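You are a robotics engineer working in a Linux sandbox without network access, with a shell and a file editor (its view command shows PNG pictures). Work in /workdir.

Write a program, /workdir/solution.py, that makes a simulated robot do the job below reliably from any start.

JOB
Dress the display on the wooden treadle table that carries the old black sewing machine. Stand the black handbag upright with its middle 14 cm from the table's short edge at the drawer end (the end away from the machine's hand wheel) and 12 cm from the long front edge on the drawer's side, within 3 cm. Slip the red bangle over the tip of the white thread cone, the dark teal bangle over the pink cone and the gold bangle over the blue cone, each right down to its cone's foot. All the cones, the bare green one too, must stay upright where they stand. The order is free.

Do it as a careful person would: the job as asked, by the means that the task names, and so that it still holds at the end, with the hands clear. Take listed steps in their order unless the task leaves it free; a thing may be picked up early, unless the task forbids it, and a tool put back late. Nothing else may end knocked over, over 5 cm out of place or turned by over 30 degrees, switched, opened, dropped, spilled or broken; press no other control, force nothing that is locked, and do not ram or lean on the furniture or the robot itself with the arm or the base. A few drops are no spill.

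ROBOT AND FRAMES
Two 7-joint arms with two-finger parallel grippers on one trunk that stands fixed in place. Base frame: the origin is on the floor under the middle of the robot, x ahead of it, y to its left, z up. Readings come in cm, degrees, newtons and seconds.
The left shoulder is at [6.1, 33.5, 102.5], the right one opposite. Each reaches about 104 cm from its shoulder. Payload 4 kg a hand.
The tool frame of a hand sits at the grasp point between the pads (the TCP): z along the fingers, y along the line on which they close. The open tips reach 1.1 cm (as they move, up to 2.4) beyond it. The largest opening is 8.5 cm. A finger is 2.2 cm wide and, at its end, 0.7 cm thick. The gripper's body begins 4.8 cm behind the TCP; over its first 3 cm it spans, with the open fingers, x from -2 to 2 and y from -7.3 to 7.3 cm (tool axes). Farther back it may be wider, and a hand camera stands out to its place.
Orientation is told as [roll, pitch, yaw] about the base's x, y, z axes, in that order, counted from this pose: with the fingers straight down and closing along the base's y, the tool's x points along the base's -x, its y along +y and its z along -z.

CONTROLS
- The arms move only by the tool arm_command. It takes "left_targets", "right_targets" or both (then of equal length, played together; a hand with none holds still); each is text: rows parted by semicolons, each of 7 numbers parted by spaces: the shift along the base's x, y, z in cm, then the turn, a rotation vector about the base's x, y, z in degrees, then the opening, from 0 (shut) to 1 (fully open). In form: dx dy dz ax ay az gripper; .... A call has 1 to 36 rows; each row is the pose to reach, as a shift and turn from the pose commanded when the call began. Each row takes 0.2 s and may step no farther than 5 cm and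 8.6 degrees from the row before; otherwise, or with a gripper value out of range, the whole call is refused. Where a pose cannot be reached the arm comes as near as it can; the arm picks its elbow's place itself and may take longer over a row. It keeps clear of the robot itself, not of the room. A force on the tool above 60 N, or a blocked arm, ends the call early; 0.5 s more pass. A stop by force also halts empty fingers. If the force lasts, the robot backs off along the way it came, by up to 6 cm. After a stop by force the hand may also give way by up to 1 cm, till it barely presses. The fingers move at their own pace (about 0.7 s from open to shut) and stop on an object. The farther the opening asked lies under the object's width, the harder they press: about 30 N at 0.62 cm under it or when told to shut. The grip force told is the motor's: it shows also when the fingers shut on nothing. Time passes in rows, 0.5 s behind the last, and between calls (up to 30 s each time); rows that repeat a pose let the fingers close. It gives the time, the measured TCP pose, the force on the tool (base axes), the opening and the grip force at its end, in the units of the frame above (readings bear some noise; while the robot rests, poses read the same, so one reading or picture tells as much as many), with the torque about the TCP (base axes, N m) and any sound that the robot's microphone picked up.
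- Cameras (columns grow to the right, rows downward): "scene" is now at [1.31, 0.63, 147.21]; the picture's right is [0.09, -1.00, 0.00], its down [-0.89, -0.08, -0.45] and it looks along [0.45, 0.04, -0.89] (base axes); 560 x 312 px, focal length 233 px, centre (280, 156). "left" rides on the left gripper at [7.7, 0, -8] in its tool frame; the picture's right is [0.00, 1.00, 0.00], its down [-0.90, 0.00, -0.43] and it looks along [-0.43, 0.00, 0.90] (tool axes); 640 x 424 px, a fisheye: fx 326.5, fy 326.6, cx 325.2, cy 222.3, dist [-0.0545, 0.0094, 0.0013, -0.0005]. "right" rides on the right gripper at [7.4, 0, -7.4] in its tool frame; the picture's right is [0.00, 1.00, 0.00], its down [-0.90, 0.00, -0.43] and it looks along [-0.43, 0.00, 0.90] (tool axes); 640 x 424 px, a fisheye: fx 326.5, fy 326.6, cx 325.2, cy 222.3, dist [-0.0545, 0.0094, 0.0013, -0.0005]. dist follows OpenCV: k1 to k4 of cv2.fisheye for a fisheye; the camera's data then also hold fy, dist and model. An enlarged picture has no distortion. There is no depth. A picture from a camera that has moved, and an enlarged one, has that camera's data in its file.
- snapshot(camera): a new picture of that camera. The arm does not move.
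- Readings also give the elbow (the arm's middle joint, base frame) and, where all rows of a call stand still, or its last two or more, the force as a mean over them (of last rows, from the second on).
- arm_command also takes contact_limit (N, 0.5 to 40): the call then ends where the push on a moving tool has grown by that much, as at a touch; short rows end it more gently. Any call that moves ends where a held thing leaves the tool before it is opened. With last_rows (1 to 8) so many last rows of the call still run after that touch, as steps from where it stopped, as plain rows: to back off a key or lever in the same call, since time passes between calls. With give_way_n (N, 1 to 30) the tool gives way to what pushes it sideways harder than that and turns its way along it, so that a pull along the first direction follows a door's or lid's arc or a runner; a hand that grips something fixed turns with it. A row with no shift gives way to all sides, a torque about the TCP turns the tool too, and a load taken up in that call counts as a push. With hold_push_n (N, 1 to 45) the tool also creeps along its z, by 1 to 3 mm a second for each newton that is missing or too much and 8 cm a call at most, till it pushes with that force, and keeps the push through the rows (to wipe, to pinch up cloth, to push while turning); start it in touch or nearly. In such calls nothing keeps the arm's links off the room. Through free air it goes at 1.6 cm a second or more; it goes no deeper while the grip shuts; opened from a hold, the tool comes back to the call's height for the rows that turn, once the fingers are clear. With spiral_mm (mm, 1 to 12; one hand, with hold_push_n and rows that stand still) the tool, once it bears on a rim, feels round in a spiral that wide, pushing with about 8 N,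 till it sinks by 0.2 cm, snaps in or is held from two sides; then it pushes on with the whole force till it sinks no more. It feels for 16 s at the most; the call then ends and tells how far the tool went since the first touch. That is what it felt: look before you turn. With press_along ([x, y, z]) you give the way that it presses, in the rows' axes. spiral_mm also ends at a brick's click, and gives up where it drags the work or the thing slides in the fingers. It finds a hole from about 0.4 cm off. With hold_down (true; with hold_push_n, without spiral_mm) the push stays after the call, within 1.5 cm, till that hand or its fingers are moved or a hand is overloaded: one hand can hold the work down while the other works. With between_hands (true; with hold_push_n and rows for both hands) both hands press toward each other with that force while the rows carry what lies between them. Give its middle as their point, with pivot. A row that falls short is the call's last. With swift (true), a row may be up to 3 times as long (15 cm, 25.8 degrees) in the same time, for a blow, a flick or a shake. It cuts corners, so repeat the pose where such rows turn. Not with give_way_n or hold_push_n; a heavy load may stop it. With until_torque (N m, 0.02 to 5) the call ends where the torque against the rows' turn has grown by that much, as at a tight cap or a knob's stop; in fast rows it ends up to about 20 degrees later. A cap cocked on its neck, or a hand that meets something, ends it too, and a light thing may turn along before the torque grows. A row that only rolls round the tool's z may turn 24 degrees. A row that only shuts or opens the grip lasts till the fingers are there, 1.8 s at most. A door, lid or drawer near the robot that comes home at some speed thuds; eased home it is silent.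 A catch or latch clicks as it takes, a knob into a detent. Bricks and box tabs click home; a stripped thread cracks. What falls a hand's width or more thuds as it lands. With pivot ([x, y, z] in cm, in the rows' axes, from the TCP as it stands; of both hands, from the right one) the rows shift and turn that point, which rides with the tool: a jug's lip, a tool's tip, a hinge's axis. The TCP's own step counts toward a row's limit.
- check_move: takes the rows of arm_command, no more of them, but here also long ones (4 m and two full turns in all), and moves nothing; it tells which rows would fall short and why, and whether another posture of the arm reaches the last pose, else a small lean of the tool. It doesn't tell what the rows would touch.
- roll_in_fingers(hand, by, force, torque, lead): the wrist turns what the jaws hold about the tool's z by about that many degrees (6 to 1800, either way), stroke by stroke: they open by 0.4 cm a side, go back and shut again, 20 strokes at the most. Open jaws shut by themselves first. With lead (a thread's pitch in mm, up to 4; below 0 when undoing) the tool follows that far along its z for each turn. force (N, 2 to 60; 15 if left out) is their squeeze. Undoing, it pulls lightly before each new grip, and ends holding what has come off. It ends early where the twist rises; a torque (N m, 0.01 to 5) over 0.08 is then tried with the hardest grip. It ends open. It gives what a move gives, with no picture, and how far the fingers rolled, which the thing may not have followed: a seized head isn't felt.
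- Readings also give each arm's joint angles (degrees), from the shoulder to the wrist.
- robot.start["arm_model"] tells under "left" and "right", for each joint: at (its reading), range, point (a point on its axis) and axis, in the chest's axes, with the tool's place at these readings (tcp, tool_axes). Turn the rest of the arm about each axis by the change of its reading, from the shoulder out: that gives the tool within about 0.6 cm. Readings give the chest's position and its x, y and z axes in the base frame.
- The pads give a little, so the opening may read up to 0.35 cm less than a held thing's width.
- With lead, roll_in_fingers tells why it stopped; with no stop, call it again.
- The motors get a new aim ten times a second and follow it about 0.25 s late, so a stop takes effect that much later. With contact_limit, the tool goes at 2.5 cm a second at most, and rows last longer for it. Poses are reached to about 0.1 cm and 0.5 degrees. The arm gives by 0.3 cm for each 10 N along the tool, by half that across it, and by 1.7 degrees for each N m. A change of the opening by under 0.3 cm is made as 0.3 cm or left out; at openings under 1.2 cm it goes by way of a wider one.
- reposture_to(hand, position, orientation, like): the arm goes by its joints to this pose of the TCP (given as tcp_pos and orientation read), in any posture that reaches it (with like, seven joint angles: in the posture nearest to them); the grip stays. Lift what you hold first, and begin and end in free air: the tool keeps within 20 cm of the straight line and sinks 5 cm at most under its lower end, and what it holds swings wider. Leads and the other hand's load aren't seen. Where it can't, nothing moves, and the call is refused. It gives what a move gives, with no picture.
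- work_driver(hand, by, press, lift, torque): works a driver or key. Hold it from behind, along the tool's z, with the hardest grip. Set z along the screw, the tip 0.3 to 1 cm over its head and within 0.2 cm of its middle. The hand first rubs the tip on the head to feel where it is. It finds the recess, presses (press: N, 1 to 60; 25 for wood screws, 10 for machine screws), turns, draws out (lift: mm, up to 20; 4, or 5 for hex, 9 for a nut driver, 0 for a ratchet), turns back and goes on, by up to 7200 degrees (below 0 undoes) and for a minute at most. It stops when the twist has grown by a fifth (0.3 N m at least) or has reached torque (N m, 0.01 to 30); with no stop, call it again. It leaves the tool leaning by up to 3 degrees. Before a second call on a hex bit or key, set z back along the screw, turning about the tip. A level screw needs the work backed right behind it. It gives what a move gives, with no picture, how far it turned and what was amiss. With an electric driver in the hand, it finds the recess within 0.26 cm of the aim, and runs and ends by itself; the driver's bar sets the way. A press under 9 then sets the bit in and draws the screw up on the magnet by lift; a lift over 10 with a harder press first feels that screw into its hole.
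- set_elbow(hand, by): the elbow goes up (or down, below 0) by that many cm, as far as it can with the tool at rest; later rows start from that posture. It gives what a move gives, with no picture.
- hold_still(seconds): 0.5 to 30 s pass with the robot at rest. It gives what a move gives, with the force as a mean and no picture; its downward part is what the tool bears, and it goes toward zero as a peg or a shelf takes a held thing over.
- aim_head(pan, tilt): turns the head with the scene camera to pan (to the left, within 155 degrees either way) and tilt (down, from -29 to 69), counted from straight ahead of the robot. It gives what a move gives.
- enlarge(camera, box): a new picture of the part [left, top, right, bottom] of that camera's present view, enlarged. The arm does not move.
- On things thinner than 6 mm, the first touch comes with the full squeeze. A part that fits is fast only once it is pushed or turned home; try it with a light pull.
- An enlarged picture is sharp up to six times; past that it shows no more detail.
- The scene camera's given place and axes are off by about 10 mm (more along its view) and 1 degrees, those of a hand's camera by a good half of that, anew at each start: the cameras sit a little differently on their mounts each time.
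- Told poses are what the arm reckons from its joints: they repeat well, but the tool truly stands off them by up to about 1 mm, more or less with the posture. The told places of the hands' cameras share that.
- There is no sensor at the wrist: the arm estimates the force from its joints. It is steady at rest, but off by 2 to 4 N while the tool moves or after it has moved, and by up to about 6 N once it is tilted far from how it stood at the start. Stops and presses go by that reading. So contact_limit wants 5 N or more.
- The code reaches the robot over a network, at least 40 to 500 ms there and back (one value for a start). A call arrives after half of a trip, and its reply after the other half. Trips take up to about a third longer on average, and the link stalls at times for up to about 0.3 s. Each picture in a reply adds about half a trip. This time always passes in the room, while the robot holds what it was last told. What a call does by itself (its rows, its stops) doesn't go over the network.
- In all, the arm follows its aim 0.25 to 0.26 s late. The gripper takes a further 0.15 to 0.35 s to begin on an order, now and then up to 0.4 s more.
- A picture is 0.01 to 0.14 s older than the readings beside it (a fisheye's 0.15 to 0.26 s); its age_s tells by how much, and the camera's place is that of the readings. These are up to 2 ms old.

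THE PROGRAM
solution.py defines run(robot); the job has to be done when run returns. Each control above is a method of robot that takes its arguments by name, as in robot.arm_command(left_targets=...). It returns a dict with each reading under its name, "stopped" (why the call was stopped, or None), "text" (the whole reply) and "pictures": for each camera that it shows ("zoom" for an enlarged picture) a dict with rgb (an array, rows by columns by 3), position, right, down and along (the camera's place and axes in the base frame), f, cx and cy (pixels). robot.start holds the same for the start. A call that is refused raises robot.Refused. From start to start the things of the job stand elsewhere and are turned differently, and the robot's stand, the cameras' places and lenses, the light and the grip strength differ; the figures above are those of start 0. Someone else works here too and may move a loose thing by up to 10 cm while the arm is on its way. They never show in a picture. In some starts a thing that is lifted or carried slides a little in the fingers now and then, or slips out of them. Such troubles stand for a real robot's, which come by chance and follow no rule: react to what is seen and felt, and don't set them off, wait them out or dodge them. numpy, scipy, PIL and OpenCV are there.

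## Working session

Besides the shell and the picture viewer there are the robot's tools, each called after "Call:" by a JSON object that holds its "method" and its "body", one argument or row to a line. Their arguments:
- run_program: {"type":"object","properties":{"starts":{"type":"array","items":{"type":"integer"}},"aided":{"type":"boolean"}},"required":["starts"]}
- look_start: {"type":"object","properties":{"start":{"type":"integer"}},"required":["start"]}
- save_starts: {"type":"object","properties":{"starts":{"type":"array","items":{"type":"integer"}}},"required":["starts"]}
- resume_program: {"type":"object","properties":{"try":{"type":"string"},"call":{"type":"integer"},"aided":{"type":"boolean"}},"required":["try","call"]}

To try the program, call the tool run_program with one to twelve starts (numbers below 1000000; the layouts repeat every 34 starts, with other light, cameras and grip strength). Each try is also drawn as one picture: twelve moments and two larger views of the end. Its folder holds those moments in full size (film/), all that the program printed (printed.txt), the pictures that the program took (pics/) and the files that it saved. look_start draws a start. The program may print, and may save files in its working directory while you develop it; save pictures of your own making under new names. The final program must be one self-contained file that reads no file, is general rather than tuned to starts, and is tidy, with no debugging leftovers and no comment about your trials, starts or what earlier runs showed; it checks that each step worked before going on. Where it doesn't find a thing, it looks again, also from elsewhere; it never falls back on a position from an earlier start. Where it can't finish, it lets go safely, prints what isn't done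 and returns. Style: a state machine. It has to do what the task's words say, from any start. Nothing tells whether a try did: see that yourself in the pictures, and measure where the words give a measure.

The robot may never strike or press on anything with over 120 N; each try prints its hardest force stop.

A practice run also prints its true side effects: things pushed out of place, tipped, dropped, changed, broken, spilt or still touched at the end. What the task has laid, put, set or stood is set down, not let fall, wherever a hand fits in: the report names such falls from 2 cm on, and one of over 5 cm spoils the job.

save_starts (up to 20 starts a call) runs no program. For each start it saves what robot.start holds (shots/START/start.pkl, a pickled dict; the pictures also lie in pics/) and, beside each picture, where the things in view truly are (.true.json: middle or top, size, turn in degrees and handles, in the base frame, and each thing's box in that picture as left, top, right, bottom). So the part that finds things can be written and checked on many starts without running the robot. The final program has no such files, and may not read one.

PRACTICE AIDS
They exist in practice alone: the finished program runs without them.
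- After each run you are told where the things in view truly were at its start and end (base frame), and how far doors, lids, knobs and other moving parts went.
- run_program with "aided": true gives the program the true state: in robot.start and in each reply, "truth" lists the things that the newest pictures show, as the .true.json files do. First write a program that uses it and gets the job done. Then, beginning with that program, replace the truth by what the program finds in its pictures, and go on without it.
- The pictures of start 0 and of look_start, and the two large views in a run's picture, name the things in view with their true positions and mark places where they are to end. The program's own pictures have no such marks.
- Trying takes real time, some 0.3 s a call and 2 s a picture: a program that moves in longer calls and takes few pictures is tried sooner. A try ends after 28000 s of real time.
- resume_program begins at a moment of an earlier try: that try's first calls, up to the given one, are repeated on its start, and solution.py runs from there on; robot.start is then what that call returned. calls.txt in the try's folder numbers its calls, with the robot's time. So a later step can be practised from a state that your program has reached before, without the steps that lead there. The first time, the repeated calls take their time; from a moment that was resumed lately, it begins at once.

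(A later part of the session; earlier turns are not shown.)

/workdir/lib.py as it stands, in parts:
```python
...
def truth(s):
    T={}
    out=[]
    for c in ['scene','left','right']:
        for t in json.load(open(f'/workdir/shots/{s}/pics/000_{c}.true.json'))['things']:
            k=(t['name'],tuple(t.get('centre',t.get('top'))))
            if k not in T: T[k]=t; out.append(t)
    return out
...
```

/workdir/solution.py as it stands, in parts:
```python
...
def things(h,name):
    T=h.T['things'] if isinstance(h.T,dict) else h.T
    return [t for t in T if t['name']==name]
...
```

View /workdir/my/a.png

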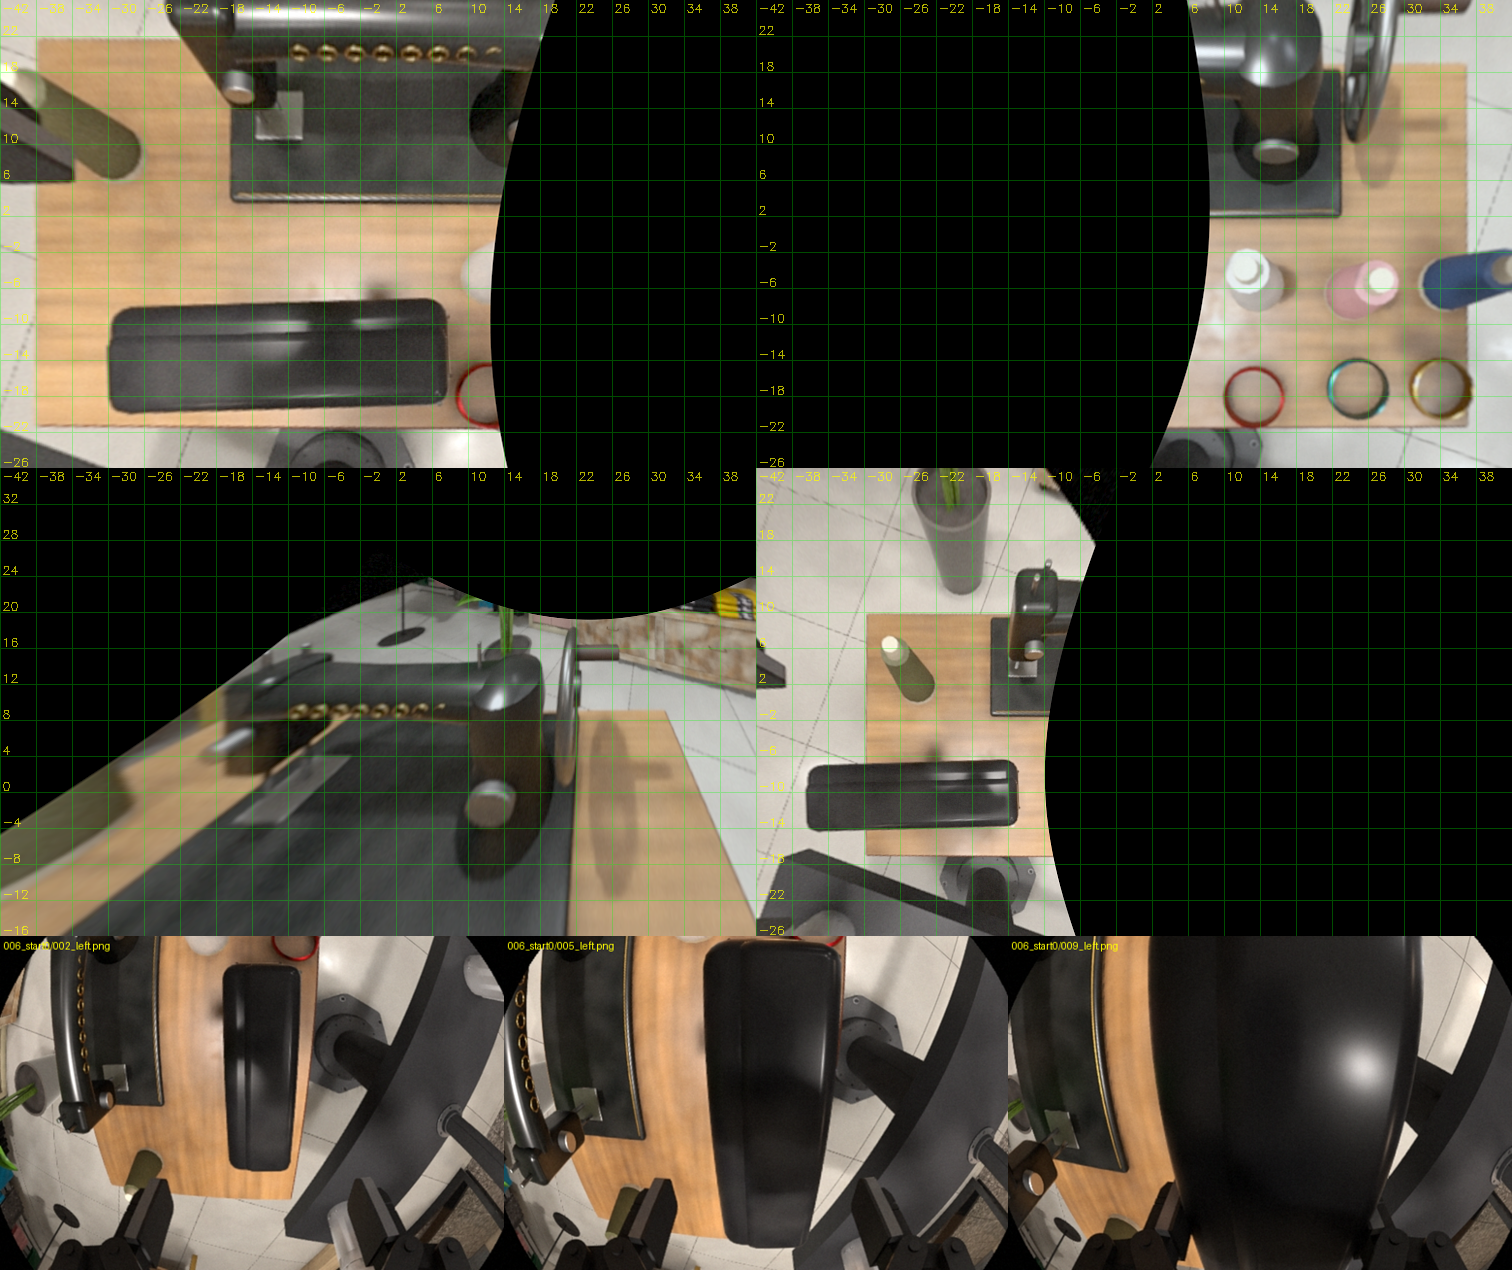

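```bash
mkdir -p /workdir/src; cd /workdir/src; cat > a_head.py <<'E'
import itertools

import cv2
import numpy as np
from scipy import ndimage, sparse
from scipy.sparse.csgraph import dijkstra
from scipy.spatial.transform import Rotation

UP = np.array([0.0, 0.0, 1.0])
TABLE_HALF = np.array([38.0, 22.0])
BAG_HALF = np.array([11.75, 3.5])
BAG_HEIGHT = 15.5
BAG_GOAL = np.array([14.0, 12.0]) - TABLE_HALF
RING_RADIUS, RING_HEIGHT, RING_SEAT = 3.5, 1.8, 2.15
CONE_RADIUS, CONE_HEIGHT = 3.2, 11.5
PAIRS = {"red": "white", "teal": "pink", "gold": "blue"}
RINGS = tuple(PAIRS)
CONES = (*PAIRS.values(), "green")
# The sewing machine as boxes in the table's frame: x from, x to, y from, y to, height.
MACHINE = ((-16.5, 22.8, 2.5, 20.5, 2.0), (-16.5, 20.0, 6.0, 16.0, 20.0), (20.0, 29.0, 4.3, 18.7, 20.5))

RING_TILT = 48.0
PAD_CORNER = np.array([-1.1, 0.0, 1.6])
FULL_OPENING = 8.5
SHOULDER = {"left": np.array([6.1, 33.5, 102.5]), "right": np.array([6.1, -33.5, 102.5])}
WRIST_BACK = 31.0


def turn_z(degrees):
    c, s = np.cos(np.radians(degrees)), np.sin(np.radians(degrees))
    return np.array([[c, -s, 0.0], [s, c, 0.0], [0.0, 0.0, 1.0]])


def tool_axes(yaw, tilt):
    """Tool axes for a turn about the vertical and a lean of the fingers toward the camera's side."""
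    lean = Rotation.from_euler("y", tilt, degrees=True).as_matrix()
    return turn_z(yaw) @ lean @ np.diag([-1.0, 1.0, -1.0])


def wrap(degrees, period=360.0):
    return (degrees + period / 2) % period - period / 2
E
cat > c_plan.py <<'E'


def box_points(x, y, z, step=0.6):
    axes = [np.linspace(a, b, int(np.ceil((b - a) / step)) + 1) for a, b in (x, y, z)]
    grid = np.stack(np.meshgrid(*axes, indexing="ij"), -1)
    shell = np.ones(grid.shape[:3], bool)
    shell[1:-1, 1:-1, 1:-1] = False
    return grid[shell]


def gripper_points(opening):
    """Points on the hand's surface, in the tool frame."""
    inner = opening / 2
    finger = np.vstack([box_points((-1.1, 1.1), (inner, inner + 0.7), (-2.3, 1.5), 0.4),
                        box_points((-1.1, 1.1), (inner + 0.7, inner + 1.4), (-2.5, 0.9), 0.4),
                        box_points((-1.4, 1.4), (inner, 7.3), (-4.8, -2.5))])
    return np.vstack([finger, finger * [1, -1, 1],
                      box_points((-1.6, 1.6), (-7.3, 7.3), (-9.5, -4.8)),
                      box_points((-3.7, 3.7), (-3.7, 3.7), (-31.0, -9.5), 1.5),
                      box_points((-5.3, -2.7), (-2.5, 2.5), (-12.3, -7.6), 1.0),
                      box_points((6.3, 9.8), (-1.7, 1.7), (-11.5, -7.7), 1.0),
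                      box_points((3.7, 8.1), (-4.8, 4.8), (-17.7, -13.0), 1.5)])


def box_distance(offsets, half):
    excess = np.abs(offsets) - half
    return np.linalg.norm(np.maximum(excess, 0), axis=-1) + np.minimum(excess.max(-1), 0)


def prism_distance(sideways, above):
    return np.where((sideways > 0) & (above > 0), np.hypot(sideways, above), np.maximum(sideways, above))


def clearance(world, points, skip=()):
    """The least distance from points (base frame) to the machine and the things on the table."""
    local = world.to_table(points)
    height = local[:, 2]
    gaps = [prism_distance(box_distance(local[:, :2] - [(x0 + x1) / 2, (y0 + y1) / 2],
                                        [(x1 - x0) / 2, (y1 - y0) / 2]), height - top)
            for x0, x1, y0, y1, top in MACHINE]
    for name, pose in world.things.items():
        if name in skip:
            continue
        offsets = points - pose[:3]
        radial = np.hypot(offsets[:, 0], offsets[:, 1])
        if name in CONES:
            radius = np.interp(offsets[:, 2], [0.5, 10.0, CONE_HEIGHT], [CONE_RADIUS, 1.8, 1.0])
            gaps.append(prism_distance(radial - radius, offsets[:, 2] - CONE_HEIGHT))
        elif name in RINGS:
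            gaps.append(prism_distance(np.abs(radial - 3.25) - 0.25, offsets[:, 2] - RING_HEIGHT))
        else:
            sideways = box_distance((offsets @ turn_z(pose[5]))[:, :2], BAG_HALF)
            gaps.append(prism_distance(sideways, offsets[:, 2] - BAG_HEIGHT))
    return min(gap.min() for gap in gaps)


def ring_yaws(world, corner, opening, skip, prefer):
    """Hand turns for a tilted grip with the pads' low corner at a point: (yaw, clearance), best first."""
    hand = gripper_points(opening)
    facing = world.table[3] - 90.0
    options = []
    for yaw in facing + np.arange(-80.0, 81.0, 5.0):
        axes = tool_axes(yaw, RING_TILT)
        tcp = corner - axes @ PAD_CORNER
        reach = np.linalg.norm(tcp - WRIST_BACK * axes[:, 2] - SHOULDER["right"])
        if not 25.5 < reach < 71.0:
            continue
        gap = clearance(world, tcp + hand @ axes.T, skip)
        merit = min(gap, 1.0) + 0.3 * min(gap, 2.0) + 0.1 * min(reach, 29.0) - 0.004 * abs(yaw - prefer)
        options.append((merit, yaw, gap))
    return [option[1:] for option in sorted(options, reverse=True)]


def plan_bag_route(world):
    """Poses (x, y, turn in the table's frame) that take the bag, carried low, round the things to its goal."""
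    start = np.append(world.to_table(world.things["bag"][:3])[:2], world.things["bag"][5] - world.table[3])
    xs = BAG_GOAL[0] + np.arange(-4.0, max(start[0] - BAG_GOAL[0], 20.0) + 6.0, 0.75)
    ys = BAG_GOAL[1] + np.arange(-10.5, max(start[1] - BAG_GOAL[1], 4.0) + 3.0, 0.75)
    turns = start[2] + np.arange(-105.0, 106.0, 5.0)
    x, y, turn = np.meshgrid(xs, ys, turns, indexing="ij")
    c, s = np.cos(np.radians(turn)), np.sin(np.radians(turn))

    gap = np.full(x.shape, 9.0)
    for name, pose in world.things.items():
        if name != "bag":
            px, py = world.to_table(pose[:3])[:2]
            offsets = np.stack([c * (px - x) + s * (py - y), c * (py - y) - s * (px - x)], -1)
            gap = np.minimum(gap, box_distance(offsets, BAG_HALF) - (RING_RADIUS if name in RINGS else CONE_RADIUS))
    x0, x1, y0, y1, _ = MACHINE[0]
    off_table = np.zeros(x.shape)
    for u, v in itertools.product(np.linspace(-1, 1, 13) * BAG_HALF[0], (-BAG_HALF[1], BAG_HALF[1])):
        edge = np.stack([x + c * u - s * v, y + s * u + c * v], -1)
        gap = np.minimum(gap, box_distance(edge - [(x0 + x1) / 2, (y0 + y1) / 2], [(x1 - x0) / 2, (y1 - y0) / 2]))
        off_table = np.maximum(off_table, box_distance(edge, TABLE_HALF))
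    toll = 1 + 3 * np.maximum(2.5 - gap, 0) ** 2 + 300 * np.maximum(0.6 - gap, 0) + 0.2 * off_table

    index = np.arange(x.size).reshape(x.shape)
    sources, targets, costs = [], [], []
    for step in itertools.product((-1, 0, 1), repeat=3):
        if step > (0, 0, 0):
            here = tuple(slice(max(-k, 0), n - max(k, 0)) for k, n in zip(step, x.shape))
            there = tuple(slice(max(k, 0), n - max(-k, 0)) for k, n in zip(step, x.shape))
            sources.append(index[here].ravel())
            targets.append(index[there].ravel())
            costs.append((0.375 * np.linalg.norm(step) * (toll[here] + toll[there])).ravel())
    graph = sparse.csr_matrix((np.concatenate(costs), (np.concatenate(sources), np.concatenate(targets))),
                              shape=(x.size, x.size))
    first = int(np.argmin((x - start[0]) ** 2 + (y - start[1]) ** 2 + (turn - start[2]) ** 2))
    travel, previous = dijkstra(graph, directed=False, indices=first, return_predecessors=True)

    miss = np.hypot(x - BAG_GOAL[0], y - BAG_GOAL[1])
    ending = 12 * miss ** 2 + 40 * np.maximum(2.0 - gap, 0) ** 2 + 8 * off_table + np.where(miss > 2.0, np.inf, 0)
    chain = [int(np.argmin(travel + ending.ravel()))]
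    while chain[-1] != first:
        chain.append(previous[chain[-1]])
    chain = chain[::-1]
    route = np.stack([x, y, turn], -1).reshape(-1, 3)[chain]
    route = np.vstack([[start] * 2, route[1:], [route[-1]] * 2])
    return ndimage.uniform_filter1d(route, 3, axis=0, mode="nearest"), gap.ravel()[chain].min()
E
sed -i 's/np.arange(-4.0, max(start\[0\]/np.arange(-3.75, max(start[0]/' c_plan.py
cat > d_hand.py <<'E'


class Hand:
    """One arm, moved in terms of the TCP's position, a turn about the vertical and a lean."""

    def __init__(self, robot, side):
        self.robot, self.side = robot, side
        self.reading = robot.start
        self.yaw, self.tilt = robot.start[side + "_orientation"][2], 0.0
        self.grip = 1.0

    def read(self, name):
        return np.array(self.reading[f"{self.side}_{name}"])

    @property
    def position(self):
        return self.read("tcp_pos")

    @property
    def axes(self):
        return Rotation.from_euler("xyz", self.read("orientation"), degrees=True).as_matrix() @ tool_axes(0, 0)

    def rows(self, poses):
        position, axes = self.position, self.axes
        lines = []
        for pose in poses:
            turn = Rotation.from_matrix(tool_axes(*pose[3:]) @ axes.T).as_rotvec(degrees=True)
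            lines.append(" ".join(f"{value:.3f}" for value in (*(pose[:3] - position), *turn, self.grip)))
        return {self.side + "_targets": ";".join(lines)}

    def play(self, poses, **options):
        """Runs through poses (x, y, z, yaw, tilt), one a row. Returns why it stopped, or None."""
        for begin in range(0, len(poses), 20):
            part = poses[begin:begin + 20 if len(poses) - begin > 23 else None]
            self.reading = self.robot.arm_command(**self.rows(part), **options)
            if self.reading["stopped"]:
                nearest = min(part, key=lambda pose: np.linalg.norm(pose[:3] - self.position)
                              + 10 * np.linalg.norm(tool_axes(*pose[3:]) - self.axes))
                self.yaw, self.tilt = nearest[3:]
                return self.reading["stopped"]
            self.yaw, self.tilt = part[-1][3:]
            if len(poses) - begin <= 23:
                break
        return None

    def move(self, position=None, yaw=None, tilt=None, step=3.5, rest=2, **options):
        start = np.array([*self.position, self.yaw, self.tilt])
        end = np.array([*(start[:3] if position is None else position),
                        self.yaw if yaw is None else yaw, self.tilt if tilt is None else tilt])
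        change = end - start
        count = int(max(1, np.ceil(np.linalg.norm(change[:3]) / step),
                        np.ceil(np.linalg.norm(change[3:]) / min(7.0, 3.0 * step))))
        shares = np.append(np.arange(1, count + 1) / count, np.ones(rest))
        return self.play(start + shares[:, None] * change, **options)

    def set_opening(self, width):
        self.grip = min(width / FULL_OPENING, 1.0)
        self.move(rest=5)
E
cat > dev_truth.py <<'E'


import json
from scipy.optimize import linear_sum_assignment
class World:
    def __init__(self): self.table=None; self.things={}
    def to_table(self,p): return (np.asarray(p)-self.table[:3])@turn_z(self.table[3])
    def from_table(self,p): return np.asarray(p,float)@turn_z(self.table[3]).T+self.table[:3]
def tpose(t):
    return np.array([*t['centre'][:2],t['centre'][2]-t['size'][2]/2,t['tilt'],0,t['yaw']])
LOG=[]
def update(world,truth,tag):
    for kind,names in (('quilted handbag',['bag']),('bangle',RINGS),('thread cone',CONES)):
        ts=[tpose(t) for t in truth if t['name']==kind]
        if not ts: continue
        C=np.array([[np.linalg.norm(world.things[n][:3]-t[:3])**.5 for t in ts] for n in names])
        for i,j in zip(*linear_sum_assignment(C)):
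            if C[i,j]**2>.25 or abs(ts[j][3]-world.things[names[i]][3])>2: print('   ',tag,names[i],'now',world.to_table(ts[j][:3]).round(1),'tilt',ts[j][3],'yaw',ts[j][5],'was',world.to_table(world.things[names[i]][:3]).round(1))
            world.things[names[i]]=ts[j]
def run(robot):
    w=World(); L=Hand(robot,'left'); R=Hand(robot,'right')
    T=robot.start['truth']
    def snap(h,tag):
        cam=h if isinstance(h,str) else h.side
        r=robot.snapshot(camera=cam); update(w,r['truth'],tag)
        LOG.append(dict(tag=tag,cam=cam,table=w.table.tolist(),things={k:v.tolist() for k,v in w.things.items()},position=r['pictures'][cam]['position'].tolist(),
            **({} if isinstance(h,str) else dict(tcp=h.position.tolist(),axes=h.axes.tolist(),width=float(h.read('gripper_width'))))))
        json.dump(LOG,open('log.json','w'))
        if not isinstance(h,str): print(tag,h.reading['time'],w.to_table(h.position).round(1),round(h.yaw),h.read('joint angles').round().astype(int),h.read('gripper_width'),h.read('wrist_force')[2])
    def go(h,*a,**k):
        s=h.move(*a,**k)
        if s and 'contact_limit' not in k: print('STOP',s)
        if a and a[0] is not None and not s and np.linalg.norm(h.position-a[0])>.4: print('SHORT',h.position-a[0],h.read('joint angles'))
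        for key in h.reading:
            if key not in robot.start and 'allow' not in key and 'mean' not in key and 'stopped in' not in key: print('   KEY',key,h.reading[key])
        return s
    wheel=None
    tb=[t for t in T if t['name']=='treadle table top']
    if not tb:
        go(L,L.position+[-5,15,8]); T=robot.snapshot(camera='scene')['truth']+T; tb=[t for t in T if t['name']=='treadle table top']; T=robot.start['truth']
    w.table=np.array([*tb[0]['top'],tb[0]['yaw']])
    lx=lambda p:w.to_table(p[:3])[0]
    for n,p in zip(RINGS,sorted([tpose(t) for t in T if t['name']=='bangle'],key=lx)): w.things[n]=p
    for n,p in zip(('green','white','pink','blue'),sorted([tpose(t) for t in T if t['name']=='thread cone'],key=lx)): w.things[n]=p
    w.things['bag']=tpose([t for t in T if t['name']=='quilted handbag'][0])
    Y=w.table[3]
    go(L,w.from_table([-30,-14,42]),Y+90,10); snap(L,'survey')
    for p,yaw,tilt in (([22,-8,30],90,10),([18,-10,28],0,0),([20,-18,24],-90,30)):
        go(R,w.from_table(p),Y+yaw,tilt); snap(R,'survey')
    go(R,w.from_table([42,-18,32]))
    for p,yaw,tilt in (([-14,-6,34],90,5),([-18,-9,34],180,10),([-14,-16,34],250,15)):
        go(L,w.from_table(p),Y+yaw,tilt); snap(L,'survey')
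    for attempt in range(4):
        b=w.things['bag']; yaw=Y+180+wrap(b[5]-Y,180)
        go(L,b[:3]+24*UP,yaw,0); snap(L,'bag above')
        if np.linalg.norm(w.things['bag'][:3]-b[:3])>.3: continue
        go(L,b[:3]+17.5*UP,rest=2); snap(L,'bag near')
        if np.linalg.norm(w.things['bag'][:3]-b[:3])>.3: go(L,b[:3]+24*UP); continue
        w.things['bag'][5]=yaw
        route,gap=plan_bag_route(w); print('route',route[-1].round(1),len(route),round(gap,1))
        go(L,b[:3]+13.7*UP,step=.5,contact_limit=8)
        L.set_opening(0)
        go(L,b[:3]+15.2*UP,step=.5); snap(L,'bag lifted')
        poses=np.array([[*w.from_table([x,y,15.2]),Y+t,0] for x,y,t in route])
        s=L.play(np.vstack([poses,poses[-1:]])); print('carry',s); snap(L,'bag carried')
        go(L,L.position-2.5*UP,step=.3,contact_limit=5)
        L.set_opening(8.5)
        go(L,L.position+16*UP,step=2.5); snap(L,'bag done')
        if np.linalg.norm(w.to_table(w.things['bag'][:3])[:2]-BAG_GOAL)<2.5 or w.things['bag'][3]>10: break
    go(L,w.from_table([-36,-16,42]),Y+130,10)
    for ring,cone in PAIRS.items():
        for attempt in range(4):
            r=w.things[ring].copy()
            if r[2]<70 or np.linalg.norm((r-w.things[cone])[:2])<1: break
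            yaw,gap=ring_yaws(w,r[:3]+.25*UP,8.0,[ring],Y-90)[0]; print(ring,'pick',yaw-Y+90,round(gap,1))
            grasp=r[:3]+.25*UP-tool_axes(yaw,RING_TILT)@PAD_CORNER
            R.grip=8/8.5
            go(R,grasp+15*UP,yaw,RING_TILT); snap(R,ring+' above')
            if np.linalg.norm(w.things[ring][:3]-r[:3])>.3: continue
            go(R,grasp+3*UP); snap(R,ring+' near')
            if np.linalg.norm(w.things[ring][:3]-r[:3])>.3: go(R,grasp+15*UP); continue
            go(R,grasp,step=.5,contact_limit=8)
            R.set_opening(0)
            w.things[ring][2]+=13
            s=go(R,grasp+13*UP,step=1.5); snap(R,ring+' lifted')
            if R.read('gripper_width')<6: 
                go(R,grasp+18*UP); snap('scene','lost'); continue
            c=w.things[cone].copy()
            yaw,gap=ring_yaws(w,c[:3]+2.4*UP,7.8,[ring,cone],Y-90)[0]; print(ring,'place',yaw-Y+90,round(gap,1))
            seat=c[:3]+2.4*UP-tool_axes(yaw,RING_TILT)@PAD_CORNER
            w.things[ring][:2]=c[:2]
            go(R,seat+11*UP,yaw,step=1.5); snap(R,ring+' over')
            if R.read('gripper_width')<6: 
                go(R,R.position+5*UP); snap('scene','lost'); continue
            off=(w.things[cone]-w.things[ring])[:3]*[1,1,0]; seat=R.position+off-(w.things[ring][2]-c[2]-RING_SEAT)*UP
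            if np.linalg.norm(off)>.5: go(R,R.position+off,step=1.5); snap(R,ring+' over')
            w.things[ring][2]=c[2]+RING_SEAT+5.5
            go(R,seat+5.5*UP,step=.5,contact_limit=6); snap(R,ring+' half')
            go(R,seat+.8*UP,step=.5,contact_limit=6,rest=0)
            s=go(R,seat-.8*UP,step=.2,contact_limit=5); print('seat',bool(s),(R.position-seat).round(2))
            R.set_opening(7.8); w.things[ring][2]=c[2]+RING_SEAT
            go(R,seat+15*UP,step=2); snap(R,ring+' done')
    go(R,w.from_table([22,-18,26]),Y-90,35); snap(R,'final'); snap('scene','final')
E
cat a_head.py c_plan.py d_hand.py dev_truth.py > ../solution.py; cd ..; cat > t_plan.py <<'E'
import time, sys
from lib import *
exec(open('solution.py').read())
def world_of(s):
    T=truth(s); w=World()
    tb=[t for t in T if t['name']=='treadle table top']
    w.table=np.array([*tb[0]['top'],tb[0]['yaw']]) if tb else np.array({10:[60.5,8.5],12:[60.5,8.5],22:[65.5,13.5],27:[65.5,8.5],31:[65.5,13.5]}[s]+[76,-70])
    lx=lambda p:w.to_table(p[:3])[0]
    for n,p in zip(RINGS,sorted([tpose(t) for t in T if t['name']=='bangle'],key=lx)): w.things[n]=p
    for n,p in zip(('green','white','pink','blue'),sorted([tpose(t) for t in T if t['name']=='thread cone'],key=lx)): w.things[n]=p
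    w.things['bag']=tpose([t for t in T if t['name']=='quilted handbag'][0])
    return w
for s in range(34):
    w=world_of(s); t=time.time(); route,gap=plan_bag_route(w); t=time.time()-t
    out=f'{s} bag {(route[-1]-[*BAG_GOAL,0]).round(1)} n{len(route)} gap {gap:.1f} {t:.1f}s |'
    w.things['bag'][:3]=w.from_table([*route[-1,:2],0]); w.things['bag'][5]=w.table[3]+route[-1,2]
    for r,c in PAIRS.items():
        y,g=ring_yaws(w,w.things[r][:3]+.25*UP,8,[r],-160)[0]; y2,g2=ring_yaws(w,w.things[c][:3]+2.4*UP,7.8,[r,c],-160)[0]
        w.things[r][:3]=w.things[c][:3]+RING_SEAT*UP
        out+=f' {y+160:.0f}:{g:.1f} {y2+160:.0f}:{g2:.1f} |'
    print(out)
E
python3 t_plan.py
```

```text
0 bag [0. 0. 2.] n29 gap 2.5 0.2s | -35:4.1 -10:2.1 | -50:2.5 0:2.2 | 15:6.9 10:2.1 |
1 bag [  0.8   0.  -88. ] n26 gap 2.0 0.2s | -45:2.2 -10:2.1 | -45:2.1 0:2.5 | 0:6.7 10:2.1 |
2 bag [  0.   -1.5 -18. ] n31 gap 1.7 0.2s | -45:2.2 -10:2.1 | -45:2.2 -10:1.3 | 0:7.4 40:2.1 |
3 bag [0. 0. 2.] n27 gap 3.6 0.2s | -45:2.1 -10:2.1 | 0:1.7 0:2.2 | 0:7.6 10:2.1 |
4 bag [0. 0. 2.] n27 gap 3.2 0.2s | -5:2.3 -15:2.1 | -45:2.2 15:1.0 | 25:6.2 0:3.2 |
5 bag [ 0. -0.  2.] n30 gap 2.9 0.2s | -45:2.2 -30:2.1 | -45:2.2 15:0.8 | 5:6.7 0:2.5 |
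6 bag [  0.   0. -38.] n27 gap 2.1 0.2s | -45:2.1 0:3.8 | -40:3.7 -35:2.1 | 20:6.2 40:2.0 |
7 bag [  0.   0. -88.] n25 gap 2.4 0.2s | -25:2.0 0:3.3 | 0:2.6 0:2.6 | 5:9.7 35:2.0 |
8 bag [0. 0. 2.] n25 gap 4.9 0.2s | -45:2.2 -15:2.1 | -25:2.0 0:1.2 | 5:11.1 0:2.2 |
9 bag [0. 0. 2.] n26 gap 3.8 0.2s | -45:2.2 -15:2.4 | -60:2.2 -15:0.7 | 10:5.9 35:2.0 |
10 bag [0. 0. 2.] n28 gap 3.9 0.2s | -55:2.3 -45:2.0 | -45:2.2 25:0.5 | 5:7.7 10:2.1 |
11 bag [0. 0. 2.] n27 gap 2.9 0.2s | -45:2.2 -10:2.1 | -45:2.1 10:1.2 | 15:10.4 35:2.1 |
12 bag [ 0. -0.  2.] n28 gap 4.2 0.2s | -45:2.2 -10:2.1 | -45:2.2 0:2.2 | 5:7.7 10:2.1 |
13 bag [  0.   0. -33.] n26 gap 2.0 0.2s | -45:2.2 -15:2.0 | -45:2.1 10:1.1 | 5:9.0 0:2.0 |
14 bag [  0.8   0.8 -28. ] n30 gap 1.7 0.2s | -45:2.2 -30:2.1 | -45:2.2 5:0.5 | 0:8.4 40:2.0 |
15 bag [0. 0. 2.] n26 gap 3.5 0.2s | -45:2.2 -10:2.1 | -30:2.8 0:2.2 | 25:4.9 0:2.1 |
16 bag [ 0. -0.  2.] n33 gap 1.4 0.2s | -45:2.2 0:3.7 | -45:2.1 -20:2.0 | 0:8.0 10:2.0 |
17 bag [0. 0. 2.] n27 gap 3.1 0.2s | -45:2.1 0:5.4 | -40:2.4 -50:2.2 | 25:5.8 45:2.3 |
18 bag [ 0. -0.  2.] n27 gap 3.8 0.2s | -15:2.7 -10:2.1 | -45:2.2 0:1.8 | 0:6.3 0:2.2 |
19 bag [0. 0. 2.] n27 gap 3.5 0.2s | -45:2.1 0:2.0 | -45:2.2 0:2.7 | 15:6.2 10:2.2 |
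20 bag [ 0. -0.  2.] n27 gap 3.8 0.2s | -25:2.3 -15:2.2 | -45:2.1 -10:1.5 | 0:7.1 50:2.2 |
21 bag [ 0.  -0.7 22. ] n30 gap 1.9 0.2s | -45:2.2 -10:2.1 | -45:2.1 -5:0.6 | 5:7.6 30:2.1 |
22 bag [  1.5   0.8 -63. ] n26 gap 1.9 0.2s | -45:2.2 0:2.3 | -45:2.2 -10:1.3 | 0:6.6 20:2.1 |
23 bag [  0.8  -0.  -83. ] n26 gap 1.9 0.2s | -45:2.2 -40:2.0 | -50:2.5 20:1.0 | 20:3.6 0:3.2 |
24 bag [0. 0. 2.] n28 gap 3.3 0.2s | -65:1.8 -10:2.1 | -45:2.2 0:2.1 | 0:6.0 0:2.7 |
25 bag [ 0.  -0.8 37. ] n27 gap 1.8 0.2s | -30:2.3 0:3.3 | -50:2.6 0:2.2 | 20:7.6 0:2.3 |
26 bag [ 0. -0.  2.] n29 gap 4.5 0.2s | -45:2.2 -10:2.1 | -45:2.1 0:2.2 | 5:7.6 10:2.1 |
27 bag [ 0.  -0.8  2. ] n27 gap 2.1 0.2s | -15:2.1 -10:2.1 | -15:2.1 0:2.0 | 0:7.3 0:3.0 |
28 bag [0. 0. 2.] n28 gap 3.3 0.2s | -45:2.2 -10:2.1 | -35:3.5 0:2.2 | 20:6.7 10:2.1 |
29 bag [ 0. -0.  2.] n26 gap 4.6 0.2s | -45:2.2 -10:2.1 | -45:2.2 0:2.1 | 5:5.6 0:2.7 |
30 bag [ 0. -0.  2.] n29 gap 3.1 0.2s | -45:2.1 0:3.1 | -45:2.2 -10:1.2 | 10:6.5 25:2.2 |
31 bag [ 0. -0.  2.] n29 gap 2.9 0.2s | -45:2.2 -10:2.1 | -45:2.1 -5:1.8 | 0:6.3 0:2.0 |
32 bag [0. 0. 2.] n27 gap 3.4 0.2s | -45:2.2 0:2.2 | -45:2.1 0:2.3 | 30:4.4 5:2.2 |
33 bag [  0.   -1.5 -13. ] n30 gap 1.7 0.2s | -70:1.9 -10:2.2 | -45:2.1 -5:0.6 | 0:8.0 25:2.2 |
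```

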